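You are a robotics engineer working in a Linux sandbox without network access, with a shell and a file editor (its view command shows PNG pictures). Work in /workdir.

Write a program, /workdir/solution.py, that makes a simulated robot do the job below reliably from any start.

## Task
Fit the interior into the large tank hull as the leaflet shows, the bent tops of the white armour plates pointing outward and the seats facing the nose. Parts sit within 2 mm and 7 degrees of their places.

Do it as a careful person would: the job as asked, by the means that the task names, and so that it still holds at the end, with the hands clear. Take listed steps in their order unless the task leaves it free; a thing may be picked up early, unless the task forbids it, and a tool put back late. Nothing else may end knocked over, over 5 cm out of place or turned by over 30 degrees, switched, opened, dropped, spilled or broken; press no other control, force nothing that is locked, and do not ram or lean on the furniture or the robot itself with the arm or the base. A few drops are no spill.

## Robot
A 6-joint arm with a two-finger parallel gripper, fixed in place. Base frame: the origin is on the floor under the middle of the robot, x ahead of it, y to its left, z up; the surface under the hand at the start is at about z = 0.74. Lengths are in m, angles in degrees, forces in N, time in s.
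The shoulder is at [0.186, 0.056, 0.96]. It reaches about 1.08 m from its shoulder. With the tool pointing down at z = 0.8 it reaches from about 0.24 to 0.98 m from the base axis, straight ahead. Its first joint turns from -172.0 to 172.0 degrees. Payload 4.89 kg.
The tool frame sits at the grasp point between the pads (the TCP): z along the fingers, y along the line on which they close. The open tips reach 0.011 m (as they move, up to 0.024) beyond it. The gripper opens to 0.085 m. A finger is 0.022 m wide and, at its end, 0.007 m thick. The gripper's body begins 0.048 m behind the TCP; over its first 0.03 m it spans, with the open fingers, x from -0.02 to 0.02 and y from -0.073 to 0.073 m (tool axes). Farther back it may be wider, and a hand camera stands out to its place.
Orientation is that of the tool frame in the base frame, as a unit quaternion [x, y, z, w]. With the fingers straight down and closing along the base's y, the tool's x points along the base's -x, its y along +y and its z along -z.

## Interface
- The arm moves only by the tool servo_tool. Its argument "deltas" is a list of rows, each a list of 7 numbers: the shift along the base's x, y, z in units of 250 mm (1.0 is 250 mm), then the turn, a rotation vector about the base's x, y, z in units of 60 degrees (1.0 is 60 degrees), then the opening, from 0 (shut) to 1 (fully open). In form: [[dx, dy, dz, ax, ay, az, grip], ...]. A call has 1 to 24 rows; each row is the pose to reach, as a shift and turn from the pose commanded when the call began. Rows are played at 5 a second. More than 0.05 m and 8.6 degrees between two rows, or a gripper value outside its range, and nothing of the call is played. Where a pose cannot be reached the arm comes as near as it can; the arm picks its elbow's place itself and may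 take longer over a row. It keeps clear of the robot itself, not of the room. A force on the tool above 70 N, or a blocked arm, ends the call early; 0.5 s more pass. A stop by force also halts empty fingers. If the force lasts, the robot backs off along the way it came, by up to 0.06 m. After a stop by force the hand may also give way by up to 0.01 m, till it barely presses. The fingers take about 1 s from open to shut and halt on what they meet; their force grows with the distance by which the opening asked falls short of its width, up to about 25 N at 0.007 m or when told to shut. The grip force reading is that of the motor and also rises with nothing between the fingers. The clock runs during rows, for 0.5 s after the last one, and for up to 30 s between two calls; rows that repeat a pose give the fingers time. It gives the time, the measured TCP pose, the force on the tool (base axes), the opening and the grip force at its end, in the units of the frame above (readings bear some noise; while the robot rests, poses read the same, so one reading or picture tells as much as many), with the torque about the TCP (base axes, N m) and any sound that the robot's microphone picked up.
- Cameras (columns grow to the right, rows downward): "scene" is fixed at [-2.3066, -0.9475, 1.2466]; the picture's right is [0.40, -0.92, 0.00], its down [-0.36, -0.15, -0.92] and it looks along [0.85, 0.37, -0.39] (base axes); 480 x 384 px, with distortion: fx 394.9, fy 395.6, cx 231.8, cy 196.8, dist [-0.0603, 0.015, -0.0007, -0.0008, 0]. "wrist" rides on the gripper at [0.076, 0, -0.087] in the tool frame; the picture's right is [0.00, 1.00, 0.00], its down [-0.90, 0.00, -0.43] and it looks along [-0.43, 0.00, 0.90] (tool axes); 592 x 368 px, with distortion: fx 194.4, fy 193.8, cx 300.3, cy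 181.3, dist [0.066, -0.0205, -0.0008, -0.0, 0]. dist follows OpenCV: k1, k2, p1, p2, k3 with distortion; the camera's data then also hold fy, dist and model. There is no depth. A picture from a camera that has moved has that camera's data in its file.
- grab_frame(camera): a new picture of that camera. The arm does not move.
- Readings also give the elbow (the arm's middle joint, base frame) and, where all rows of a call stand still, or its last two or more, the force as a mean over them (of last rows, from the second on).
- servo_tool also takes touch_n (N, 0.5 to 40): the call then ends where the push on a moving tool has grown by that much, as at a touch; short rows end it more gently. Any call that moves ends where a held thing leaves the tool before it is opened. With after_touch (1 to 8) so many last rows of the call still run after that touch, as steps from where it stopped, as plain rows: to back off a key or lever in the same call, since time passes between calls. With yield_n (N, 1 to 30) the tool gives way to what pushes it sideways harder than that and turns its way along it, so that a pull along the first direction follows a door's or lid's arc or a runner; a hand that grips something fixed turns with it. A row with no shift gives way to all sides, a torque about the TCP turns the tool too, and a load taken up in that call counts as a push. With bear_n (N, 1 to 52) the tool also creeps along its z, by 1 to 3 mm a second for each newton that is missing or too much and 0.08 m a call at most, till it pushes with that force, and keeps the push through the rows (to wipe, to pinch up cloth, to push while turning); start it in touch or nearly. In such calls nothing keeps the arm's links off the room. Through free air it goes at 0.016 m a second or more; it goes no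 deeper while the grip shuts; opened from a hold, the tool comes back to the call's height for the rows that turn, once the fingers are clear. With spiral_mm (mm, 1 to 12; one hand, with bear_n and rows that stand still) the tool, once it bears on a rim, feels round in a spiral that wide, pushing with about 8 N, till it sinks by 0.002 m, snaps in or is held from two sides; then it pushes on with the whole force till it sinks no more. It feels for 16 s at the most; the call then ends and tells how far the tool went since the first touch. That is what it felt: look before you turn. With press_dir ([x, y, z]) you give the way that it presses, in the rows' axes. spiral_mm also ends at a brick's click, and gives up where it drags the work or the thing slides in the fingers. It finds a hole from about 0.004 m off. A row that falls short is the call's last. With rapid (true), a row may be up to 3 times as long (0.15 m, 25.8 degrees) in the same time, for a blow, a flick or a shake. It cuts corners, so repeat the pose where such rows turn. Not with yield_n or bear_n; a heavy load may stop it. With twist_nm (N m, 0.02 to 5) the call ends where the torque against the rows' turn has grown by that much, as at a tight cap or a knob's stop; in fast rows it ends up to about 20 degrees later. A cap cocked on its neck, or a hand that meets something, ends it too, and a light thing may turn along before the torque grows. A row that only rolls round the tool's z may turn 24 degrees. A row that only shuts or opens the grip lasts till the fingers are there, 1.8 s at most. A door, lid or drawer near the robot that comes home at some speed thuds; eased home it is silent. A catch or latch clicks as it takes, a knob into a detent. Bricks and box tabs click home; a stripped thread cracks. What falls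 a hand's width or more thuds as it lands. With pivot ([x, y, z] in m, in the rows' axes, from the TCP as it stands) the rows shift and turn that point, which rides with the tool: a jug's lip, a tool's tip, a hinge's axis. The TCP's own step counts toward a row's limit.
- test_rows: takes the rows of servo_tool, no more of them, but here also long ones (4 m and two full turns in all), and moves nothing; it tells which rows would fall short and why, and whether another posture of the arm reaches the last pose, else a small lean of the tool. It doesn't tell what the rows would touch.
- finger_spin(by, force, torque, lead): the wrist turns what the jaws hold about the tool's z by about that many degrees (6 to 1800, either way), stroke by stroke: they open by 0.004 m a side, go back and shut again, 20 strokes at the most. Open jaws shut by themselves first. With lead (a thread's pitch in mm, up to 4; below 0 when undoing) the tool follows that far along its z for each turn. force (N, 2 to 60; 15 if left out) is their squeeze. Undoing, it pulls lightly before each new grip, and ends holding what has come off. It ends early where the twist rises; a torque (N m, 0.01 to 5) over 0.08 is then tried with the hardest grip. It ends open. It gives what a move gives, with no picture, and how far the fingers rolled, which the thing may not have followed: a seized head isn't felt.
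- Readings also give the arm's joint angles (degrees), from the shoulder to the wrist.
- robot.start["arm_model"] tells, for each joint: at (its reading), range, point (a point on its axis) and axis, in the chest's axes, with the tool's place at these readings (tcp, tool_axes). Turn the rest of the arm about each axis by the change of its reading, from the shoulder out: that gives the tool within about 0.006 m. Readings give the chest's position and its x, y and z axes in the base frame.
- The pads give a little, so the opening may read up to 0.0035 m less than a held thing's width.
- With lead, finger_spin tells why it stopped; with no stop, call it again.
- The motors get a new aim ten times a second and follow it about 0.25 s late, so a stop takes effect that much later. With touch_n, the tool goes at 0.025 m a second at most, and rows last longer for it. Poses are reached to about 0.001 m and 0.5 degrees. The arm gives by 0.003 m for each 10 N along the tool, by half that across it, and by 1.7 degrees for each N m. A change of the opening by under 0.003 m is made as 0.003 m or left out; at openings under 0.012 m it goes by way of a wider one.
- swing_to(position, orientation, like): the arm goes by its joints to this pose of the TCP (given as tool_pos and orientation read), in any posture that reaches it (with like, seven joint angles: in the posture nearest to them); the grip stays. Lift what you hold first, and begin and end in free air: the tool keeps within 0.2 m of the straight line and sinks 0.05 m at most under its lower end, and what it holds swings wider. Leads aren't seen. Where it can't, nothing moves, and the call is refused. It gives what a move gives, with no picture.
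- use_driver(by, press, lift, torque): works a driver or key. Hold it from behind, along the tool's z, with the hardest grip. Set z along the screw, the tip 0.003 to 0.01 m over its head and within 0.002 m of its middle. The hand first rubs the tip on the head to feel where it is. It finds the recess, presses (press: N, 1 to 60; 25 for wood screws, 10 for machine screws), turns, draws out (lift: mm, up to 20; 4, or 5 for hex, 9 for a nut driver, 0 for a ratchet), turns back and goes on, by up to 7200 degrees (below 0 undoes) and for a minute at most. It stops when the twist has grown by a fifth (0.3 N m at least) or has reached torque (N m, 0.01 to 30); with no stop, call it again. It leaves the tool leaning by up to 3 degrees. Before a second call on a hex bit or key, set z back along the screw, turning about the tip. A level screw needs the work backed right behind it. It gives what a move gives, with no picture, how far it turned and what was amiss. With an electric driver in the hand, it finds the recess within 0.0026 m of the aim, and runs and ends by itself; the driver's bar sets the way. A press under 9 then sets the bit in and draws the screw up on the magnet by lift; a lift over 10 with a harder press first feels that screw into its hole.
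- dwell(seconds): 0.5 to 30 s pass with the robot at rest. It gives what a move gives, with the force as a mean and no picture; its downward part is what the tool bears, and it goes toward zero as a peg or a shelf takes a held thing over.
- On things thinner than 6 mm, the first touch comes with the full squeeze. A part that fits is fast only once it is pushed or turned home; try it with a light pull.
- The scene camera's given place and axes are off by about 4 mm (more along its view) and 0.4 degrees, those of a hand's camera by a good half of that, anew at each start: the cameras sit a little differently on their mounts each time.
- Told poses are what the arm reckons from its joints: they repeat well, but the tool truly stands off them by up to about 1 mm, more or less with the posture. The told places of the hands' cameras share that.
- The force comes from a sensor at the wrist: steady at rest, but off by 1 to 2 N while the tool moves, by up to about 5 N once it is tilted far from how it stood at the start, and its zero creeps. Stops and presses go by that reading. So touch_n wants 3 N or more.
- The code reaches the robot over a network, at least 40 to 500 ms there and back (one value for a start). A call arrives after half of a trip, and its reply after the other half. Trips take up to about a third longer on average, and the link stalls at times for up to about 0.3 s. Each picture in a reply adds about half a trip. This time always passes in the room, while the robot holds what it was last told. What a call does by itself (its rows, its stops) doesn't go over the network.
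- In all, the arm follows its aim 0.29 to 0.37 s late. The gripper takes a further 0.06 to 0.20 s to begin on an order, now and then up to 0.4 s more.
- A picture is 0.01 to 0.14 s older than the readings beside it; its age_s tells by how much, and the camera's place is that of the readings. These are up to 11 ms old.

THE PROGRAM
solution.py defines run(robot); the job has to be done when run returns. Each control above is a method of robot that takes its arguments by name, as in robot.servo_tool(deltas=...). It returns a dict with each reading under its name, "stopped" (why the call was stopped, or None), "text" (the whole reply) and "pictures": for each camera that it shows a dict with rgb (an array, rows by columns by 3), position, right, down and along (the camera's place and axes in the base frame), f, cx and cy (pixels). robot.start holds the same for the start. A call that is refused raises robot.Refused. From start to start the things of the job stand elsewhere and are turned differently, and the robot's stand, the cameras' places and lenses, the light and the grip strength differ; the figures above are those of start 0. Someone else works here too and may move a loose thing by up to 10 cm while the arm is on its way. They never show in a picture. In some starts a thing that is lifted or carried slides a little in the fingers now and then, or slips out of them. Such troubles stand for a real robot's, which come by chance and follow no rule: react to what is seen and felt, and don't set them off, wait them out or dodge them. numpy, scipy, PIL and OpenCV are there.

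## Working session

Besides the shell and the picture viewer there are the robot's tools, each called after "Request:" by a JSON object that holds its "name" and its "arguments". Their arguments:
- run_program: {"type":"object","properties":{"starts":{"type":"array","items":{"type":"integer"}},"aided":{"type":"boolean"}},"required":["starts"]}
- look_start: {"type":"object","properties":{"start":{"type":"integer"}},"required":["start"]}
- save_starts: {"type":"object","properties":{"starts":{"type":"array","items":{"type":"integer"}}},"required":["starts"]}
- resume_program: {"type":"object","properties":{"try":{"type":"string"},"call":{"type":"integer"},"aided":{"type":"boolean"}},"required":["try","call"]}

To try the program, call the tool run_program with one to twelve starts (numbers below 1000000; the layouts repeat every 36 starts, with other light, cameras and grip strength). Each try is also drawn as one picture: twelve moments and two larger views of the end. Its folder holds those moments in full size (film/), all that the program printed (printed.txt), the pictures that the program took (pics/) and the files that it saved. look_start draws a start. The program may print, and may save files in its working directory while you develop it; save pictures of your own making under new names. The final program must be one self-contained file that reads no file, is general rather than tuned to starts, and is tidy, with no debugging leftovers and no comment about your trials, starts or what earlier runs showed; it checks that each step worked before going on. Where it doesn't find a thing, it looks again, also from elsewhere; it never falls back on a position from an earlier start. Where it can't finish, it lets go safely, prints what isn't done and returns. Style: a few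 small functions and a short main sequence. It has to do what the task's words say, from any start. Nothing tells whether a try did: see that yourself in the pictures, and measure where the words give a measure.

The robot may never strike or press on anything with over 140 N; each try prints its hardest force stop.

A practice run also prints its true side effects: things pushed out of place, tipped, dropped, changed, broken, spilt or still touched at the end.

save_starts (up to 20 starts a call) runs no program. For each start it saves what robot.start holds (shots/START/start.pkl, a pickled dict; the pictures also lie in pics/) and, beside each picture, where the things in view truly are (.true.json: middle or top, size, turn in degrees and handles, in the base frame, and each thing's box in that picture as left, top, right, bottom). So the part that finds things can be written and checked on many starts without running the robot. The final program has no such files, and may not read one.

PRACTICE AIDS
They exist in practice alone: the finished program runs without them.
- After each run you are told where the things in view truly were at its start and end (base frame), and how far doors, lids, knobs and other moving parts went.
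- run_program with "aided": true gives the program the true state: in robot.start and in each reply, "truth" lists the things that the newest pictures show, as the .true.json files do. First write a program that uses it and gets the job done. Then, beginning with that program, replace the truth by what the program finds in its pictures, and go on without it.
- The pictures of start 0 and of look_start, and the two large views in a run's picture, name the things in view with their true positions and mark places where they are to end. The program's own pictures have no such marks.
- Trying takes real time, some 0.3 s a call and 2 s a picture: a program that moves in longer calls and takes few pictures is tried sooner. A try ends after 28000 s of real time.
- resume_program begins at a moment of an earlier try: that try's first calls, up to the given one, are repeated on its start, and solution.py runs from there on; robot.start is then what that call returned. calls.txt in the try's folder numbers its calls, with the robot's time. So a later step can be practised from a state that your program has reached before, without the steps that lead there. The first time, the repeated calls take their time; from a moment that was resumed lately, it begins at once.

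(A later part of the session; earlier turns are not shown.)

```bash
cd /workdir && cat src/d_edges.py src/e_find.py
```

```text
# ---------------------------------------------------------------- fitting models to the edges in pictures

def edge_marks(view, body, others, reach, slide=0):
    """Points on the body's visible edges, their normals in the picture, the pixels where they show,
    and which were found. With slide, all are first shifted together by up to that many pixels."""
    points, along, left, right, paint = body.shape.outline(2)
    sight = apply(inv(body.at), view.at[None, :3, 3]) - points
    facing = (sight * left).sum(1) > 0, (sight * right).sum(1) > 0
    keep = (facing[0] ^ facing[1]) | (facing[0] & ((left * right).sum(1) < .65))
    rim = paint == RIM
    if rim.any():
        keep &= rim & (left[:, 2] + right[:, 2] > .5)
    keep[keep] = view.sees(apply(body.at, points[keep]), [body, *others])
    points, along, rim, outward = points[keep], along[keep], rim[keep], (left + right - np.outer(rim, Z))[keep]
    if not len(points):
        return points, points[:, :2], points[:, :2], rim
    start, ahead, beside = (view.pixels(apply(body.at, points + d)) for d in (0, along, outward))
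    normal = unit(ahead - start) @ [[0, 1], [-1, 0]]
    normal *= np.sign((normal * (beside - start)).sum(1) + 1e-9)[:, None]

    def contrast(spots):
        change = view.colours(spots - .5 * normal[:, None]) - view.colours(spots + .5 * normal[:, None])
        return np.where(rim[:, None], change.mean(2), norm(change, axis=2) / 1.7)

    if slide:
        shifts = np.argwhere(np.ones((4 * slide + 1,) * 2)) / 2 - slide
        start = start + shifts[np.clip(contrast(start[:, None] + shifts), -25, 25).sum(0).argmax()]
    offsets = np.arange(-reach - .25, reach + .26, .25)
    spots = start[:, None] + offsets[:, None] * normal[:, None]
    sideways = .7 * normal[:, None, ::-1] * (1, -1)
    strength = sum(contrast(spots + k * sideways) for k in (-1, 0, 1)) / 3
    before, here, after = strength[:, :-2], strength[:, 1:-1], strength[:, 2:]
    merit = np.where((here >= before) & (here > after) & (here > 4), here * np.exp(-(offsets[1:-1] / reach) ** 2), 0)
    best = np.arange(len(points)), merit.argmax(1)
    bend = np.minimum(before[best] - 2 * here[best] + after[best], -1e-6)
    offset = offsets[1:-1][best[1]] + .125 * np.clip((before[best] - after[best]) / bend, -1, 1)
    return points, normal, start + offset[:, None] * normal, merit[best] > 0


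def solve(misses, freedom, scale):
    """The small change, of about the size of freedom, that makes the misses least; stray ones count little."""
    freedom = np.asarray(freedom, float)
    base = misses(0 * freedom)
    slopes = np.array([(misses(d) - base) * 100 for d in np.diag(freedom / 100)]).T
    change = 0 * freedom
    for _ in range(8):
        weights = 1 / (1 + ((base + slopes @ change) / scale) ** 2)
        change = -np.linalg.solve(slopes.T * weights @ slopes + np.eye(len(freedom)), slopes.T @ (weights * base))
    return change * freedom


def misses(pixels, marks):
    _, normal, seen, found = marks
    return ((pixels - seen) * normal).sum(1)[found]


def fit_edges(views, body, others, rounds, freedom=(3, 3, 3, 5, 5, 5), axes=np.eye(3)):
    """The body moved onto its edges in the pictures, the share of them that fits, and their marks."""
    for reach, slide in rounds:
        marks = [edge_marks(view, body, others, reach, slide) for view in views]

        def moved(x):
            return nudged(body.at, axes @ x[:3], axes @ x[3:], body.shape.middle)

        def off(x):
            return np.concatenate([misses(view.pixels(apply(moved(x), m[0])), m) for view, m in zip(views, marks)])

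        change = solve(off, freedom, reach / 3)
        share = (np.abs(off(change)) < .6).sum() / max(sum(len(m[0]) for m in marks), 1)
        body = Body(body.shape, moved(change))
    return body, share, marks


# ---------------------------------------------------------------- finding the hull

def bench_in(view, table_z):
    """The bench frame that best explains the hull's bright rims in one picture."""
    cell, count = 2., 560
    spots = (np.stack(np.meshgrid(np.arange(count), np.arange(count)), -1) - count / 2) * cell + view.at[:2, 3]
    points = np.dstack([spots, np.full((count, count), table_z + 43)])
    pixels = view.pixels(points)
    light = np.log(view.colours(pixels).mean(2) + 20)
    detail = np.clip(light - cv2.GaussianBlur(light, (0, 0), 2), -.2, .2) * (view.inside(pixels) & ~view.behind_hand(pixels))
    best = 0, np.eye(4)
    for turn in np.arange(0, 360, 1.5):
        pattern = np.zeros((180, 180), np.float32)
        for rim in RIMS:
            (a, b), (c, d) = rim.lo[:2] + 1.3, rim.hi[:2] - 1.3
            corners = apply(pose(turn=turn * Z), np.array([(a, b, 0), (c, b, 0), (c, d, 0), (a, d, 0)]))
            cv2.polylines(pattern, [np.int32(16 * (corners[:, :2] / cell + 90))], True, 1, 1, cv2.LINE_8, 4)
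        pattern = cv2.GaussianBlur(pattern, (0, 0), .7) - cv2.GaussianBlur(pattern, (0, 0), 2)
        _, score, _, (i, j) = cv2.minMaxLoc(cv2.matchTemplate(detail, pattern / norm(pattern), cv2.TM_CCORR))
        if score > best[0]:
            best = score, pose((*spots[j + 90, i + 90], table_z + 8), turn * Z)
    return best[1]


def find_rims(view):
    """Where the rims show in one picture, the share of their edges that fits, and the marks."""
    best = None, -1, None
    for z in (0, -4, 4, -8, 8):
        rounds = (3, 9), (3, 2), (2, 0), (1, 0)
        fit = fit_edges([view], Body(HULL, pose(z * Z)), [], rounds, (5, 5, 5, .2, .2, 1))
        best = max(best, fit, key=lambda f: f[1])
        if best[1] > .75:
            break
    return best


def calibrate(arm, views, bench_freedom):
    """Corrects the bench frame and the camera's mount from pictures of the rims."""
    marks = [(view, found[0]) for view in views for _, share, found in [find_rims(view)] if share > .6]
    if len(marks) < 3:
        raise Trouble('the hull does not look as expected')

    def changed(x):
        return arm.bench @ pose(x[:3], x[3] * Z), arm.eye_error @ pose(x[4:7], x[7:])

    def off(x):
        bench, eye_error = changed(x)
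        return np.concatenate([misses(view.flatten(apply(inv(view.told @ eye_error) @ bench, m[0])), m)
                               for view, m in marks]) / 10

    for _ in range(2):
        arm.bench, arm.eye_error = changed(solve(off, [*bench_freedom, 3, 3, 5, .3, .3, .3], 1))
    return off(np.zeros(10)).std() * 10, len(marks)


def upright(place, heading, lean=0, side=0):
    """The tool pointing down, its camera toward the heading; lean tips the camera's side down."""
    zero = 0 * np.asarray(heading + lean + side, float)[..., None]
    turns = [pose(turn=zero + np.multiply.outer(a, axis)) for a, axis in ((heading, Z), (lean, Y), (side, X))]
    return pose(place) @ turns[0] @ turns[1] @ turns[2] @ DOWN


def find_hull(arm, table_z=740):
    """Sets the bench frame. Each picture tells where to look next; if that fails, the camera looks round."""
    view = View(arm, arm.robot.start['pictures']['wrist'])
    guess, ahead = bench_in(view, table_z)[:3, 3], arm.told[:3, 3]
    for swing in (None, None, 0, None, 40, None, -40, None, 80, None, -80, None):
        middle = guess if swing is None else apply(pose(turn=swing * Z), ahead[None] * 1.3)[0]
        facing = np.degrees(np.arctan2(middle[1], middle[0]))
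        arm.bench, distance = np.eye(4), np.clip(norm(middle[:2]), 450, 800)
        arm.move(pose(turn=facing * Z) @ upright((distance + 20, 0, table_z + 270), 180))
        view = arm.picture()
        arm.bench = bench_in(view, table_z)
        guess = arm.bench[:3, 3]
        if norm(guess[:2] - middle[:2]) < 150 and find_rims(view)[1] > .6:
            return
    raise Trouble('the hull was not found')


def study_hull(arm):
    """Looks at the rims from four sides, which tells how the camera really sits on the hand."""
    views = []
    for place, heading, lean in (((0, 30, 130), -90, 15), ((-20, 0, 125), 180, -15),
                                 ((20, -50, 130), 105, 15), ((10, 0, 125), 0, -15)):
        tools = upright(place, heading + np.array([0, 15, -15, 30, -30, 45, -45]), lean)
        if arm.reaches(tools).any():
            arm.move(tools[arm.reaches(tools).argmax()])
            views.append(arm.picture())
    calibrate(arm, views, (5, 5, 1.5, 2))
    return views


# ---------------------------------------------------------------- finding the parts by their paints

DICE = np.random.default_rng(0)


def tints(colours):
    return 100 * np.log(colours + 12) @ np.float32([[1 / 3, .5, -.5], [1 / 3, 0, 1], [1 / 3, -.5, -.5]])


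def balance_white(arm, views):
    """Takes the light's colour from the mat and the table."""
    spots = DICE.uniform((-400, -240, 0), (400, 135, 0), (1500, 3))
    spots[:, 2] = ground(spots)
    seen = [(tints(view.colours(view.pixels(spots[None])))[0], view.sees(spots, FIXTURES)) for view in views]
    arm.cast_of_light = np.mean([np.median(np.vstack([tint[k & (spots[:, 2] == z)] for tint, k in seen]), 0)
                                 for z in (0, -8)], 0)


def ground(points):
    """The height of table, mat or hull floor under the points."""
    x, y, z = np.moveaxis(points, -1, 0)
    height = np.where((np.abs(x) < 400) & (np.abs(y + 45) < 150), 0., -8.)
    return np.where((np.abs(x + 8) < 160) & (np.abs(y) < 60) & (z > 15), FLOOR_Z, height)


class Evidence:
    """For a window of one picture: how much better each paint explains a pixel than the known bodies do."""

    def __init__(self, view, bodies, centre=None, half=80, cell=1.2):
        self.at, self.f, self.size = view.at, view.f / 2, view.size // 2
        if centre is not None:
            sight = centre - self.at[:3, 3]
            self.at = nudged(self.at, 0, unit(np.cross(self.at[:3, 2], sight)) * angle(self.at[:3, 2], sight))
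            self.f, self.size = norm(sight) / cell, np.full(2, int(2 * half / cell))
        grid = np.stack(np.meshgrid(*map(np.arange, self.size)), -1)
        rays = np.dstack([(grid - self.size / 2 + .5) / self.f, np.ones(grid.shape[:2])]) @ self.at[:3, :3].T
        pixels = view.flatten(1000 * rays @ view.at[:3, :3])
        self.rays = rays.reshape(-1, 3)
        depth, paint = cast(self.at[:3, 3], self.rays, [*bodies, view.hand])
        paint, tint = paint.reshape(grid.shape[:2]), tints(view.colours(pixels)) - view.arm.cast_of_light
        fit = {p: -np.log(np.prod(c[3:])) - 3.5 * np.log1p((((tint - c[:3]) / c[3:]) ** 2).sum(-1) / 4)
               for p, c in PAINTS.items()}
        fit[ANY] = fit[HAND] = np.max(list(fit.values()), 0)
        fit[SIDE] = np.max([fit[WOOD], fit[FLOOR]], 0)
        near = {p: cv2.dilate(np.uint8(paint == p), np.ones((3, 3))) > 0 for p in np.unique(paint)}
        known = np.max([np.where(mask, fit[p], -99) for p, mask in near.items()], 0)
        border = np.sum(list(near.values()), 0) > 1
        self.gain = np.float32([np.clip((fit[p] - known) / 3, -1, np.where(border, .2, 1)) for p in range(GREY + 1)])
        self.gain[ANY], self.gain[METAL] = 0, np.maximum(self.gain[METAL], -.25)
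        hidden = near.get(HAND, False) | ~view.inside(pixels, 6)
        hidden[[0, -1]] = hidden[:, [0, -1]] = True
        self.depth = np.where(hidden, 0, depth.reshape(paint.shape)).astype(np.float32).ravel()

    def lookup(self, local):
        """For points in the window's frame (coordinates first): their pixels' numbers, and whether they show."""
        scale = self.f / np.maximum(local[2], 1)
        column, row = (np.clip(local[k] * scale + self.size[k] / 2, 0, self.size[k] - 1).astype(np.int32) for k in (0, 1))
        index = row * self.size[0] + column
        return index, local[2] < self.depth[index] + 3 * (self.depth[index] > 0)

    def support(self, shape, poses):
        """For each pose: the area that speaks for it, less that against it, and the area seen."""
        step = round(shape.radius ** .5 * .8)
        points, area, paint = shape.skin(step)
        local = np.float32(inv(self.at) @ poses)
        eye = -np.einsum('nji,nj->ni', local[:, :3, :3], local[:, :3, 3]) - shape.middle
        weight = np.float32(np.maximum(unit(eye) @ area.T, 0)) * shape.exposure(step)[(eye @ BEARINGS.T).argmax(1)]
        index, shows = self.lookup(local[:, :3].swapaxes(0, 1) @ np.float32([*points.T, np.ones(len(points))]))
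        weight *= shows
        return np.array([(weight * self.gain.ravel()[index + paint * self.depth.size]).sum(1), weight.sum(1)])


def find_leaflet(views):
    evidence, best = [Evidence(view, FIXTURES) for view in views], pose((0, 200, -8))
    samples = [(e.at[:3, 3], e.rays[::7], e.depth[::7], e.gain[WHITE].ravel()[::7]) for e in evidence]
    for size in (80, 50, 25, 12, 6, 3):
        shake = DICE.normal(size=(60, 3)) * size
        best = max([best, *best @ pose(shake * (1, .5, 0), shake * (0, 0, .15))], key=lambda at: sum(
            gain[cast(eye, rays, [Body(SHEET, at)])[0] < depth].sum() for eye, rays, depth, gain in samples))
    return Body(LEAFLET, best)


def views_of(point, views, bodies, count=5):
    clear = [view for view in views if view.sees(point + 12 * BEARINGS[100::20], bodies).mean() > .5]
    return sorted(clear, key=lambda view: norm(view.at[:3, 3] - point))[:count]


def grounded(shape, poses, sink=False):
    """The poses lifted out of the ground, and how far they hover over it."""
    points = apply(poses, shape.skin(8)[0])
    hover = (points[..., 2] - ground(points)).min(1)
    poses[:, 2, 3] -= hover if sink else np.minimum(hover, 0)
    return poses, np.maximum(hover, 0) * (not sink)


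def climb(shape, poses, evidence, rounds):
    """Keeps the best poses and shakes them, ever more gently, toward where the paints fit."""
    def merit(trials):
        trials, hover = grounded(shape, trials)
        support = np.mean([e.support(shape, trials)[0] for e in evidence], 0)
        return support - np.abs(support) * np.minimum(hover, 15) / 100

    score = merit(poses)
    for keep, tries, size in rounds:
        order, middles = np.argsort(-score)[:600], apply(poses, shape.middle[None])[:, 0]
        kept = []
        while len(order) and len(kept) < keep:
            kept.append(order[0])
            alike = np.einsum('nij,ij->n', poses[order, :3, :3], poses[order[0], :3, :3]) > 2.85
            order = order[~alike | (norm(middles[order] - middles[order[0]], axis=1) > 10)]
        shake = DICE.normal(size=(2, len(kept), tries, 3)) * size * DICE.uniform(.3, 1, (len(kept), tries, 1))
        shake[:, :, 0] = 0
        pivots = middles[kept, None]
        trials = pose(pivots + shake[0] * (1, 1, .5), shake[1] * (1.5, 1.5, 2)) @ pose(-pivots) @ poses[kept, None]
        scores = merit(trials.reshape(-1, 4, 4)).reshape(len(kept), tries)
        poses, score = trials[np.arange(len(kept)), scores.argmax(1)], scores.max(1)
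    return poses[np.argsort(-score)]


class Sighting(Body):
    """A part fitted to its edges, with how well paints and edges bear it out."""

    def __init__(self, name, at, views, evidence, others, rounds=((2.5, 0), (1.5, 0), (1, 0)), **limits):
        body, self.edges, _ = fit_edges(views, Body(SHAPES[name], at), others, rounds, **limits)
        super().__init__(body.shape, body.at)
        support, self.seen = np.mean([e.support(self.shape, self.at[None]) for e in evidence], 0)[:, 0]
        sunk = (gap(apply(self.at, self.shape.skin(8)[0]), others, 1, (RACK, RIM)) < -2.5).mean()
        self.name, self.paints = name, support / max(self.seen, self.shape.radius ** 2 / 5)
        self.merit = support * (.2 + self.edges) ** 2 * max(1 - 5 * sunk, 0)
        self.trust, self.views = min(self.paints + .1, self.edges) - 3 * sunk, views


def track(name, at, views, others, **options):
    """The part as the pictures show it close to a known pose."""
    middle = Body(SHAPES[name], at).middle
    return Sighting(name, at, views, [Evidence(view, others, middle) for view in views], others, **options)


def lookalikes(name):
    return ['medium plate', 'short plate'] if name in ('medium plate', 'short plate') else [name]


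def search(names, centre, views, others):
    """The likeliest of the named parts about the centre, or None."""
    views = views_of(centre, views, others)
    evidence, found = [Evidence(view, others, centre) for view in views], []
    for name in names if views else ():
        shape = SHAPES[name]
        rests, count = shape.rests(), 2500
        poses = (pose(centre + DICE.normal(size=(count, 3)) * shape.radius / 3.5, np.outer(DICE.uniform(0, 360, count), Z))
                 @ rests[DICE.integers(len(rests), size=count)] @ pose(-shape.middle))
        poses = climb(shape, grounded(shape, poses, sink=True)[0], evidence, [(60, 16, 7), (40, 16, 5), (30, 16, 4)])
        found.append((np.mean([e.support(shape, poses[:1])[0] for e in evidence]), name, poses))
    sightings = []
    for support, name, poses in found:
        if support > max(50, .6 * max(f[0] for f in found)):
            poses = climb(SHAPES[name], poses, evidence, [(20, 24, 4), (12, 30, 3), (8, 40, 2), (6, 40, 1.2)])
            sightings += [Sighting(name, at, views, evidence, others) for at in poses]
    return max(sightings, key=lambda s: s.merit, default=None)


def blots(views, bodies, lo, hi):
    """Points between two corners that show an unexplained paint from all sides, and how strongly."""
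    grid = np.stack(np.meshgrid(np.arange(lo[0], hi[0], 5.), np.arange(lo[1], hi[1], 5.), (0, 12, 26, 42, 60)), -1)
    total, count = np.zeros(grid.shape[:3] + (DARK + 1,)), np.zeros(grid.shape[:3] + (1,))
    for view in views:
        evidence = Evidence(view, bodies)
        local = apply(inv(evidence.at), grid)
        index, shows = evidence.lookup(np.moveaxis(local, -1, 0))
        weight = (shows * (250 / np.maximum(norm(local, axis=-1), 150)) ** 2)[..., None]
        total, count = total + weight * evidence.gain[:DARK + 1].reshape(DARK + 1, -1).T[index], count + weight
    strength = cv2.GaussianBlur(np.maximum(total / (count + .3), 0).reshape(*grid.shape[:2], -1), (0, 0), 1.2)
    strength = strength.reshape(-1, DARK + 1)
    strong = strength.sum(1) > .25
    return grid.reshape(-1, 3)[strong], strength[strong]


def find_parts(names, views, known, lo=(-500, -250), hi=(520, 200)):
    """Looks for the named parts in the racks, then wherever the pictures show something unexplained."""
    names, found = list(names), []
    for name, x, y, *_ in RACKS:
        others, centre = known + found, np.array([x, y, 30.])
        near = views_of(centre, views, others) if name in names else []
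        if near:
            evidence = [Evidence(view, others, centre) for view in near]
            poses = pose((x, y, 0), [0 * Z, 180 * Z])
            poses = climb(SHAPES[name], poses, evidence, [(2, 40, 2), (2, 40, 1)])
            best = max((Sighting(name, at, near, evidence, others) for at in poses), key=lambda s: s.merit)
            if best.trust > .45 and norm(best.at[:3, 3] - (x, y, 0)) < 4:
                found.append(best)
                names.remove(name)
    points, strength = blots(views, known + found, lo, hi)
    for enough in (.62, .45):
        untried = np.ones(len(points), bool)
        for _ in range(2 * len(names) + 3):
            untried &= gap(points, found, 13) > 12 if len(points) else False
            wanted = np.isin(np.arange(DARK + 1), [solid.paint for name in names for solid in SHAPES[name].solids])
            if (untried * (strength @ wanted)).max(initial=0) < .25:
                break
            centre = points[(untried * (strength @ wanted)).argmax()]
            close = norm(points - centre, axis=1) < 25
            amounts = strength[close & untried].sum(0) * wanted
            paints = np.flatnonzero(amounts > .3 * amounts.max())
            kinds = {kind for n in names for kind in lookalikes(n) if any(s.paint in paints for s in SHAPES[n].solids)}
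            best = search(sorted(kinds), centre, views, known + found)
            if best and best.trust > enough:
                found.append(best)
                names.remove(next(n for n in (best.name, *lookalikes(best.name)) if n in names))
                close &= norm(points - centre, axis=1) < 8
            untried &= ~close
    return found
```

```bash
cd /workdir && cat src/f_plan.py src/g_do.py
```

```text
# ---------------------------------------------------------------- planning how to take and set down a part

def plate_faces(half):
    return [(Y, (0, 4.4, 51), 12.8, 5, 0), (X, (0, 4.4, 51), 2 * half, 5, 0), (X, (0, 0, 30), 2 * half, 2, 1),
            (X, (0, 0, 9), 2 * half, 2, 2), (Z, (0, 0, 28), 56, 2, 1), (Y, (0, 0, 25), 4, 8, 2)]


BULKHEAD_FACES = [(X, (0, y, z), 4, 5, 1) for y, z in ((-34, 47), (34, 47), (-46, 27), (46, 27))] + [
    (Z, (0, y, 27), 54, 2, 1) for y in (-44, 0, 44)]

# Faces that the pads can press: closing axis, middle, distance apart, half size, and how much worse than the best.
FACES = {
    'gearbox': [(X, (0, 0, 30), 34, 10, 0), (X, (0, 0, 18), 34, 10, .5), (Z, (0, 0, 26), 52, 1, 1)],
    'engine': [(Y, (0, 0, 38), 45.8, 4, 0), (X, (0, 0, 21), 80, 8, 2)],
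    'air cleaner': [(pose(turn=a * Z)[:3, 0], (0, 0, 9), 33.6, 2, 0) for a in range(0, 180, 45)],
    'radiator': [(Y, (0, 0, 47), 10, 6, 0), (X, (0, 0, 44), 76, 4, 2), (X, (0, 0, 27), 76, 4, 2)],
    'locker': [(X, (0, 0, 13), 22, 7, 0), (Y, (0, 0, 10), 56, 8, .5), (Z, (0, 0, 10.4), 20.9, 8, .5)],
    'seat': [(Y, (-9, 0, 32), 26, 3, .3), (Y, (-5, 0, 13), 26, 5, 0), (X, (-9.6, 0, 35), 6.8, 5, 2),
             (X, (0, 0, 8), 26, 4, 1)],
    'fan bulkhead': [(X, (0, 0, 43), 9, 5, 0), *BULKHEAD_FACES],
    'engine bulkhead': [(X, (0, 0, 46), 4, 7, 0), *BULKHEAD_FACES],
    'long plate': plate_faces(26), 'medium plate': plate_faces(20), 'short plate': plate_faces(15)}

STANDOFF, MOVE_COST, BLOCKED_COST = 45, 6, 30

Grip = namedtuple('Grip', 'at width cost')
Station = namedtuple('Station', 'at depth cost')
Step = namedtuple('Step', 'grip exit station blocker')


def opened(width, tight=False):
    """The opening for reaching round a part, or for just letting go of it."""
    return int(np.clip(width + (5.5 if tight else 8), 9, 85))


@lru_cache(1)
def grips_of(name):
    """Tool poses in the part's frame that touch it with the pads alone."""
    grips, edges = [], SHAPES[name].outline(5)[0]
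    for axis, middle, width, size, penalty in FACES[name]:
        across = unit(np.cross(axis, Z + 1e-6 * X))
        frame = pose(middle)
        frame[:3, :3] = np.array([across, axis, np.cross(across, axis)]).T
        turn, aside, depth = np.array(list(product(np.arange(0, 360, 11.25), (-9, -5, 0, 5, 9), (1, 3, 6, 10, 15)))).T
        tools = frame @ pose(turn=np.outer(turn, Y)) @ pose(np.c_[aside, 0 * aside, depth - tip(width)])
        cost = penalty + 10 / (np.minimum(11 - np.abs(aside), depth) + size)
        bare = gap(apply(inv(tools), edges), [Body(hand_shape(round(width + 4)))], 2).min(1) > 1.1
        grips += [Grip(tool @ roll, width, c) for roll in pose(turn=[0 * Z, 180 * Z]) for tool, c in zip(tools[bare], cost[bare])]
    return grips


def arm_room(arm, tools, bodies):
    """How much room the wrist's joints have at each tool pose; none where the arm does not get there."""
    centre, wrist, link, _, good = posture(arm.bench @ tools)
    side = unit(np.cross(link, (arm.bench @ tools)[:, :3, 2]))
    side *= np.sign(np.cross(centre - SHOULDER, side)[:, 2:])
    joints = apply(inv(arm.bench), np.stack([centre, wrist, wrist - SIDESTEP * side], 1))
    return np.where(good, gap(joints, bodies, 100).min(1) - 65, -99)


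def room(shape, poses, bodies, reach=6, hollow=()):
    """The least distance between the shape at any of the poses and the bodies."""
    points = apply(poses, shape.outline(5)[0])
    least = gap(points, bodies, reach, hollow).min()
    lo, hi = points.min((0, 1)) - reach, points.max((0, 1)) + reach
    for body in bodies:
        edges, *_, paint = body.shape.outline(4)
        edges = apply(body.at, edges[~np.isin(paint, hollow)])
        edges = edges[((edges > lo) & (edges < hi)).all(1)]
        if len(edges):
            least = min(least, gap(apply(inv(poses), edges), [Body(shape)], reach).min())
    return least


def rising(exit):
    """The shifts on the way from where a part lies up into the open."""
    return pose([exit * k / 3 + 2 * Z for k in (1, 2, 3)] + [exit + z * Z for z in (6, 12, 20, 30, 42, 56, 72)])


def way_out(part, bodies):
    """The sideways shift after which nothing is above the part."""
    exits = [0 * X] + [pose(turn=a * Z)[:3, 0] * far for far in (5, 12, 25, 40, 60) for a in range(0, 360, 45)]
    rooms = (room(part.shape, rising(exit) @ part.at, bodies, 1, (RACK, RIM)) for exit in exits)
    return next((exit for exit, free in zip(exits, rooms) if free > -1.2), 0 * X)


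def free_spots(part, bodies, count=2):
    """The roomiest places on level ground, well apart from each other."""
    spots = np.array([(x, y, 0.) for x in range(-520, 400, 10) for y in range(-150, 60, 10)])
    spots[:, 2] = ground(spots)
    level = np.ptp(ground(spots[:, None] + (part.shape.radius + 8) * unit(BEARINGS[::10] * (1, 1, 0))), axis=1) == 0
    tall = [Body(STANDS, pose(20 * Z)), *(b for b in bodies if b.shape is not TABLE)]
    free = np.min([gap(spots + z * Z, tall, 110) for z in (5, 25)], 0)
    merit = np.where(level & (free > part.shape.radius + 10), free - norm(spots - part.middle, axis=1) / 25, -np.inf)
    chosen = []
    while len(chosen) < count and np.isfinite(merit.max()):
        chosen.append(spots[merit.argmax()])
        merit[norm(spots - chosen[-1], axis=1) < 150] = -np.inf
    return chosen


def stopovers(part, bodies):
    """Where the part can be set down on its way: in an empty rack that fits it, or on free ground."""
    shape, stations = part.shape, []
    slab = shape.solids[0]
    turns = pose(turn=[0 * X, 90 * X, -90 * X, 180 * X]) if 'bulkhead' in part.name else np.eye(4)[None]
    for (_, x, y, *slot), turn, yaw in product(RACKS, turns, (0, 90, 180, 270)):
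        at = pose(turn=yaw * Z) @ turn
        corners = apply(at, slab.corners)
        spare = slot - np.ptp(corners, axis=0)[:2] / 2
        at = pose((x, y, 0) - np.r_[corners.mean(0)[:2], corners[:, 2].min()]) @ at
        if np.abs(spare).min() < .3 and spare.min() > -.3 and room(shape, rising(0 * X) @ at, bodies, 4, (RACK,)) > 1.9:
            stations.append(Station(at, 10, .5 * (spare.max() < 2)))
    for spot, rest, yaw in product(free_spots(part, bodies), shape.rests(12), range(0, 360, 45)):
        at = pose(spot, yaw * Z) @ rest @ pose(-shape.middle)
        stations.append(Station(pose((spot[2] - apply(at, shape.corners)[:, 2].min()) * Z) @ at, 0, 0))
    return stations


def rough_costs(arm, station, grips, tools, corners, bodies):
    """What each grip costs at the station, judged by lean, reach and the room at the hand's corners."""
    tools, cost = station.at @ tools, np.full(len(tools), np.inf)
    lean = angle(tools[:, :3, 2], -Z)
    k = np.flatnonzero((lean < 65) & (np.abs(tools[:, 2, 1]) < .6))
    k = k[arm.reaches(tools[k]) & arm.reaches(pose(90 * Z) @ tools[k])]
    points = apply(station.at, corners[k])
    over = (points[..., 2] - ground(points)).min(1)
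    k, points, over = k[over > .7], points[over > .7], over[over > .7]
    if len(k):
        free = gap(points, [b for b in bodies if b.shape is not TABLE], 6).min(1)
        squint = angle(tools[k, :3, :3] @ (-.6, 0, .8), -Z)
        awkward = (lean[k] / (35 if station.depth else 50)) ** 2 + lean[k] / 90 + (squint / 60) ** 2
        cost[k] = np.where(free > .8, awkward + 3 / np.maximum(free, .8) + 1.5 / np.minimum(over, 4), np.inf)
    return cost


def exact_cost(arm, tool, opening, exit, fixed, loose):
    """What the hand's way in and out adds to the cost, and the loose part that is in that way, if any."""
    back = tool @ pose(np.outer((0, -8, -18, -30, -STANDOFF), Z))
    path = np.vstack([back, pose([25 * Z, 55 * Z]) @ back[-1], rising(exit)[[2, 4, 6, 8]] @ tool])
    hand = hand_shape(opening)
    if arm_room(arm, path, fixed).min() < 0 or room(hand, path, [b for b in fixed if b.shape is TABLE]) < .5:
        return np.inf, None
    free = room(hand, path, [b for b in fixed if b.shape is not TABLE])
    if free < .8:
        return np.inf, None
    tightest, blocker = min([(room(hand, path, [b]), b) for b in loose if norm(b.middle - tool[:3, 3]) < 200],
                            key=lambda pair: pair[0], default=(9, None))
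    return (BLOCKED_COST, blocker) if tightest < .8 else (max(3 / min(free, tightest) - 1, 0), None)


def cheapest(cost, extra, goal):
    """The (station, grip) pairs of the cheapest chain of moves from station 0 to a goal."""
    to_go = np.where(goal, 0, np.inf)
    for _ in range(3):
        onward = cost + (to_go + extra)[:, None]
        held, next_station = onward.min(0), onward.argmin(0)
        to_go = np.where(goal, 0, (cost + held).min(1) + MOVE_COST)
    chain, here = [], 0
    while np.isfinite(to_go[0]) and not goal[here]:
        grip = (cost[here] + held).argmin()
        chain += [(here, grip), (next_station[grip], grip)]
        here = next_station[grip]
    return chain


def plan(arm, part, goals, fixed, loose, whim=0):
    """The first move toward one of the goals; without goals, to any stopover. Whim varies the choice."""
    grips = grips_of(part.name)
    tools = np.array([g.at for g in grips])
    corners = np.float32([apply(g.at, np.resize(hand_shape(opened(g.width, True)).corners, (96, 3))) for g in grips])
    stations = [Station(part.at, 0, 0), *goals, *stopovers(part, fixed + loose)]
    goal = np.array([0 < k <= (len(goals) or len(stations)) for k in range(len(stations))])
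    exit = way_out(part, fixed)
    cost = np.array([rough_costs(arm, station, grips, tools, corners, fixed) for station in stations])
    cost += np.array([g.cost for g in grips]) / 2 + whim * DICE.uniform(size=len(grips))
    blockers, extra = {}, np.array([station.cost for station in stations])
    for _ in range(1500):
        chain = cheapest(cost, extra, goal)
        fresh = [pair for pair in chain if pair not in blockers]
        if not fresh:
            break
        s, g = fresh[0]
        opening = opened(grips[g].width, goal[s])
        more, blockers[s, g] = exact_cost(arm, stations[s].at @ tools[g], opening, exit * (s == 0), fixed, loose)
        cost[s, g] += more
    if fresh or not chain:
        raise Trouble(f'no way was found to take the {part.name}')
    covers = [b for b in loose if room(part.shape, rising(exit)[3:] @ part.at, [b], 1) < -1]
    blocker = next(filter(None, covers + [blockers[pair] for pair in chain]), None)
    DEBUG['chain'] = [(stations[s], grips[g], cost[s, g]) for s, g in chain], len(blockers)  #D
    return Step(grips[chain[0][1]], exit, stations[chain[1][0]], blocker)


def sockets():
    """The parts in the leaflet's order, each with the poses in which it may end."""
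    for name, x, y, turn, *_, depth in SOCKETS:
        one_way = name == 'seat' or 'plate' in name
        yield name, [Station(pose((x, y, FLOOR_Z), (turn + a) * Z), depth, 0) for a in (0, 180)[:2 - one_way]]
        if name == 'engine':
            yield 'air cleaner', [Station(pose((x, y, FLOOR_Z + 52.7), a * Z), 7.3, 0) for a in range(0, 360, 45)]


# ---------------------------------------------------------------- moving about and looking

HOME = upright((0, -120, 200), -90)

# Where the camera goes to see the whole bench: x, y, heading, lean.
ROUND = [(0, -190, -90, 0), (-200, -190, -90, 0), (-400, -190, -90, 0), (-400, 90, 90, 0), (-200, 90, 90, 0),
         (-120, 40, 90, -35), (120, 40, 90, -35), (0, 90, 90, 0), (200, 90, 90, 0), (400, 90, 90, 0),
         (400, -190, -90, 0), (200, -190, -90, 0)]


def travel(arm, goal, bodies, *load):
    """Goes up, across and down to a tool pose, no higher than needed. The load is in the tool frame."""
    moving = [Body(hand_shape(round(max(arm.opening, arm.grip)))), *load]

    def raised(tool, height):
        lowest = min(apply(tool @ b.at, b.shape.corners)[:, 2].min() for b in moving)
        return pose(max(height - lowest, 0) * Z) @ tool

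    for margin, via, height in product((13, 3), ([], [HOME]), (65, 85, 110, 140, 180)):
        stops = [raised(tool, height) for tool in (arm.at, *via, goal)]
        path = inv(arm.bench) @ np.vstack([
            between(arm.bench @ a, arm.bench @ b, np.linspace(0, 1, 16 + int(norm(a - b) / 20)))
            for a, b in zip(stops, stops[1:])])
        if arm_room(arm, path, bodies).min() > 0 and all(room(b.shape, path @ b.at, bodies, 14) > margin for b in moving):
            if not arm.move(*stops, goal):
                raise Trouble('the arm was stopped on its way')
            return
    raise Trouble('no free way was found for the arm')


def look_round(arm, bodies):
    views, base = [], inv(arm.bench)[:3, 3] * (1, 1, 0)
    changes = sorted(product(range(-90, 91, 15), (0, -10, 10, -20), range(0, 151, 30)), key=lambda c: np.abs(c).sum())
    turn, tilt, back = np.array(changes).T
    for x, y, heading, lean in ROUND:
        tools = upright((0, 0, 0), heading + turn, lean + tilt)
        eyes = (x, y, 250) + DICE.uniform(-12, 12, 3) + np.outer(back, unit(base - (x, y, 0)))
        tools[:, :3, 3] = eyes - (tools @ MOUNT)[:, :3, 3]
        if arm.reaches(tools).any():
            travel(arm, tools[arm.reaches(tools).argmax()], bodies)
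            views.append(arm.picture())
    return views


def look_at(arm, spot, bodies, distance=1., whim=0):
    """Two pictures of a spot, from either side of it."""
    heading, lean, far = np.array(list(product(range(0, 360, 20), (0, -20, 20, -35), (1, 1.25, 1.5)))).T
    sights = far[:, None, None] * distance * np.array([(-70, -45, 155), (70, -45, 155)])
    tools = upright(spot, heading, lean)[:, None] @ MOUNT @ pose(-sights) @ inv(MOUNT)
    tools[..., :3, 3] -= (upright((0, 0, 0), heading, lean) @ MOUNT)[:, None, :3, 3]
    points = spot + 15 * BEARINGS[100::8]
    cost = np.full(len(tools), np.inf)
    for k in np.flatnonzero(arm.reaches(tools).all(1)):
        hidden = np.mean([cast(eye, points - eye, bodies)[0] < .9 for eye in (tools[k] @ MOUNT)[:, :3, 3]])
        turning = abs(posture(arm.bench @ tools[k, 0])[3] - posture(arm.told)[3])
        cost[k] = 6 * hidden + abs(lean[k]) / 40 + 2 * far[k] + turning / 200 + whim * DICE.uniform()
    for k in np.argsort(cost)[:np.isfinite(cost).sum()]:
        if arm_room(arm, tools[k], bodies).min() > 5 and room(hand_shape(round(arm.grip)), tools[k], bodies, 21) > 20:
            views = []
            for tool in sorted(tools[k], key=lambda tool: norm(tool - arm.at)):
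                travel(arm, tool, bodies)
                views.append(arm.picture())
            return views
    raise Trouble('no place was found to look from')


class Scene:
    """What is known to stand on the bench."""

    def __init__(self):
        self.fixtures, self.fitted, self.loose = list(FIXTURES), [], []

    def bodies(self, but=None):
        return [b for b in self.fixtures + self.fitted + self.loose if b is not but]

    def missing(self):
        wanted = Counter(name for name, _ in sockets())
        return list((wanted - Counter(part.name for part in self.fitted + self.loose)).elements())

    def check(self, views, spot, doubted=None):
        """Follows the loose parts near a spot in new pictures, and looks there for those that are missing."""
        for part in sorted(self.loose, key=lambda part: part is doubted):
            others = self.bodies(but=part)
            if part is doubted or (norm(part.middle - spot) < 90 and len(views_of(part.middle, views, others)) > 1):
                rivals = [track(part.name, part.at, views, others)]
                rivals += [search(lookalikes(part.name), part.middle, views, others)] if part is doubted else []
                best = max(filter(None, rivals), key=lambda rival: rival.merit)
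                note('check', part, '->', *filter(None, rivals))  #D
                self.loose.remove(part)
                self.loose += [best] * int(best.trust > .45 and norm(best.middle - part.middle) < 20)
        if self.missing():
            self.loose += find_parts(self.missing(), views, self.bodies(), spot - 150, spot + 150)


def set_up(arm):
    find_hull(arm)
    scene, views = Scene(), study_hull(arm)
    wide = look_round(arm, scene.bodies())
    calibrate(arm, views + wide, (5, 5, 1.5, 2))
    balance_white(arm, wide)
    scene.fixtures.append(find_leaflet(sorted(wide, key=lambda view: -view.at[1, 2])[:6]))
    scene.loose = find_parts(scene.missing(), wide, scene.bodies())
    return scene


# ---------------------------------------------------------------- handling a part

SQUEEZE = 3.2

# The shifts that are tried in turn when a foot lands on a rim.
FEELERS = [(0, 0, 0)] + sorted((np.array([x, y, 0]) for x in np.arange(-2, 3) * .8 for y in np.arange(-2, 3) * .8
                                if 0 < np.hypot(x, y) < 1.9), key=norm)


def back_off(arm):
    arm.move(arm.at @ pose(-12 * Z), arm.at @ pose(-STANDOFF * Z), step=12)


def pinch(arm, width):
    """Closes in two steps to a little under the width, for a hard squeeze breaks the parts."""
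    arm.set_grip(width + 2.3)
    if arm.opening < width + 3.3:
        arm.set_grip(width - SQUEEZE)
    return abs(arm.opening - width) < 1.8


def take(arm, scene, part, step):
    """Grips the part and lifts it. Gives it as a body in the tool frame."""
    others, grip = scene.bodies(but=part), step.grip
    arm.grip = opened(grip.width)
    travel(arm, part.at @ grip.at @ pose(-STANDOFF * Z), scene.bodies())
    view = arm.picture()
    alone = track(part.name, part.at, [view], others)
    seen = track(part.name, part.at, [*part.views, view], others)
    note('before', part, alone, seen)  #D
    if alone.trust < .4 or norm(alone.middle - part.middle) > 5:
        raise Trouble(f'the {part.name} is not where it was')
    tool = seen.at @ grip.at
    arm.move(tool @ pose(-30 * Z), tool, touch_n=4)
    short = (inv(arm.at) @ tool)[:3, 3]
    note('reached', short, arm.force)  #D
    if norm(short) > 2.5:
        back_off(arm)
        raise Trouble(f'the fingers met something at the {part.name}')
    lifted = pinch(arm, grip.width) and arm.move(*rising(step.exit)[[2, 5]] @ arm.at, touch_n=12)
    note('lifted', lifted, grip.width, arm.opening, arm.force)  #D
    if not lifted:
        arm.set_grip(opened(grip.width))
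        back_off(arm)
        raise Trouble(f'the {part.name} was not gripped well')
    scene.loose.remove(part)
    return Body(part.shape, pose(short * (1, 0, 1)) @ inv(grip.at))


def in_hand(arm, scene, name, held):
    view = arm.picture()
    seen = track(name, arm.at @ held.at, [view], scene.bodies(), freedom=(2, .3, 1, .3, 3, .3), axes=arm.at[:3, :3])
    change = inv(arm.at) @ seen.at @ inv(held.at)
    note('in hand', seen, apply(change, held.middle[None])[0] - held.middle, rotvec(change), arm.opening)  #D
    return view, Body(held.shape, inv(arm.at) @ seen.at)


def set_down(arm, scene, name, held, step):
    """Carries the part to the station and lowers it, feeling for the socket if it lands on the rim."""
    station = step.station

    def over(height, shift=(0, 0, 0)):
        return pose(height * Z + shift) @ station.at @ inv(held.at)

    travel(arm, over(70), scene.bodies(), held)
    view, held = in_hand(arm, scene, name, held)
    ok = arm.move(over(62), over(station.depth + 4), touch_n=5)
    view, held = in_hand(arm, scene, name, held)
    ref = fit_edges([view], FIXTURES[0 if station.at[2, 3] > 20 else 1], [*scene.bodies(), Body(held.shape, arm.at @ held.at)], ((2, 0), (1, 0)), (1, 1, .01, .01, .01, .01))  #D
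    note('hover', ok, (arm.at - over(station.depth + 4))[:3, 3], 'ref', ref[0].at[:3, 3], ref[1])  #D
    for shift in FEELERS:
        arm.move(over(station.depth + 2.5, shift), step=4)
        ok = arm.move(over(-2, shift), touch_n=4)
        off = (arm.at @ held.at - station.at)[:3, 3]
        note('landed', ok, np.array(shift), off, arm.force)  #D
        if off[2] < max(station.depth / 2, 4 * (not station.depth)):
            break
    at = arm.at @ held.at
    arm.set_grip(opened(step.grip.width, True))
    note('opened', arm.opening)  #D
    back_off(arm)
    part = track(name, at, [arm.picture()], scene.bodies())
    note('left', part, part.middle - Body(part.shape, station.at).middle, rotvec(part.at @ inv(station.at)))  #D
    scene.loose.append(part)
    return part


def seated(part, goals):
    for goal in goals:
        if norm(part.middle - Body(part.shape, goal.at).middle) < 2 and norm(rotvec(part.at @ inv(goal.at))) < 5:
            return goal


def locate(arm, scene, name, whim):
    """A loose part of that name, just seen from close by."""
    for attempt in range(4):
        if all(part.name != name for part in scene.loose):
            wide = look_round(arm, scene.bodies())
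            scene.loose = []
            scene.loose = find_parts(scene.missing(), wide, scene.bodies())
            note('found', *scene.loose)  #D
        doubted = max((part for part in scene.loose if part.name == name), key=lambda part: part.trust, default=None)
        if doubted:
            views = look_at(arm, doubted.middle, scene.bodies(but=doubted), whim=whim + attempt)
            scene.check(views, doubted.middle, doubted)
            for part in scene.loose:
                if part.name == name and part.views[0] in views and norm(part.middle - doubted.middle) < 20:
                    return part
    raise Trouble(f'no {name} was found')


def fit(arm, scene, name, goals):
    """Brings a part of that name into its socket, by way of racks or free ground where need be."""
    part, troubles = None, 0
    for _ in range(14):
        try:
            part = part or locate(arm, scene, name, troubles)
            step = plan(arm, part, goals, scene.fixtures + scene.fitted, [p for p in scene.loose if p is not part], troubles)
            note('plan', part, DEBUG['chain'], step.exit, step.blocker)  #D
            if step.blocker:
                part = step.blocker
                step = plan(arm, part, [], scene.fixtures + scene.fitted, [p for p in scene.loose if p is not part], troubles)
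                note('park', part, DEBUG['chain'], step.exit, step.blocker)  #D
            part = set_down(arm, scene, part.name, take(arm, scene, part, step), step)
            if part.name == name and seated(part, goals):
                scene.loose.remove(part)
                scene.fitted.append(part)
                part.views = []
                return
            if part.name != name or part.trust < .5 or any(step.station is goal for goal in goals):
                part = None
        except Trouble as trouble:
            print(trouble)
            part, troubles = None, troubles + 1
            if troubles > 2:
                break
    raise Trouble(f'the {name} could not be fitted')


def run(robot):
    arm = Arm(robot)
    DEBUG['arm'] = arm  #D
    scene = set_up(arm)
    note('found', *scene.loose)  #D
    for name, goals in sockets():
        fit(arm, scene, name, goals)
    travel(arm, HOME, scene.bodies())
    arm.picture()  #D
```

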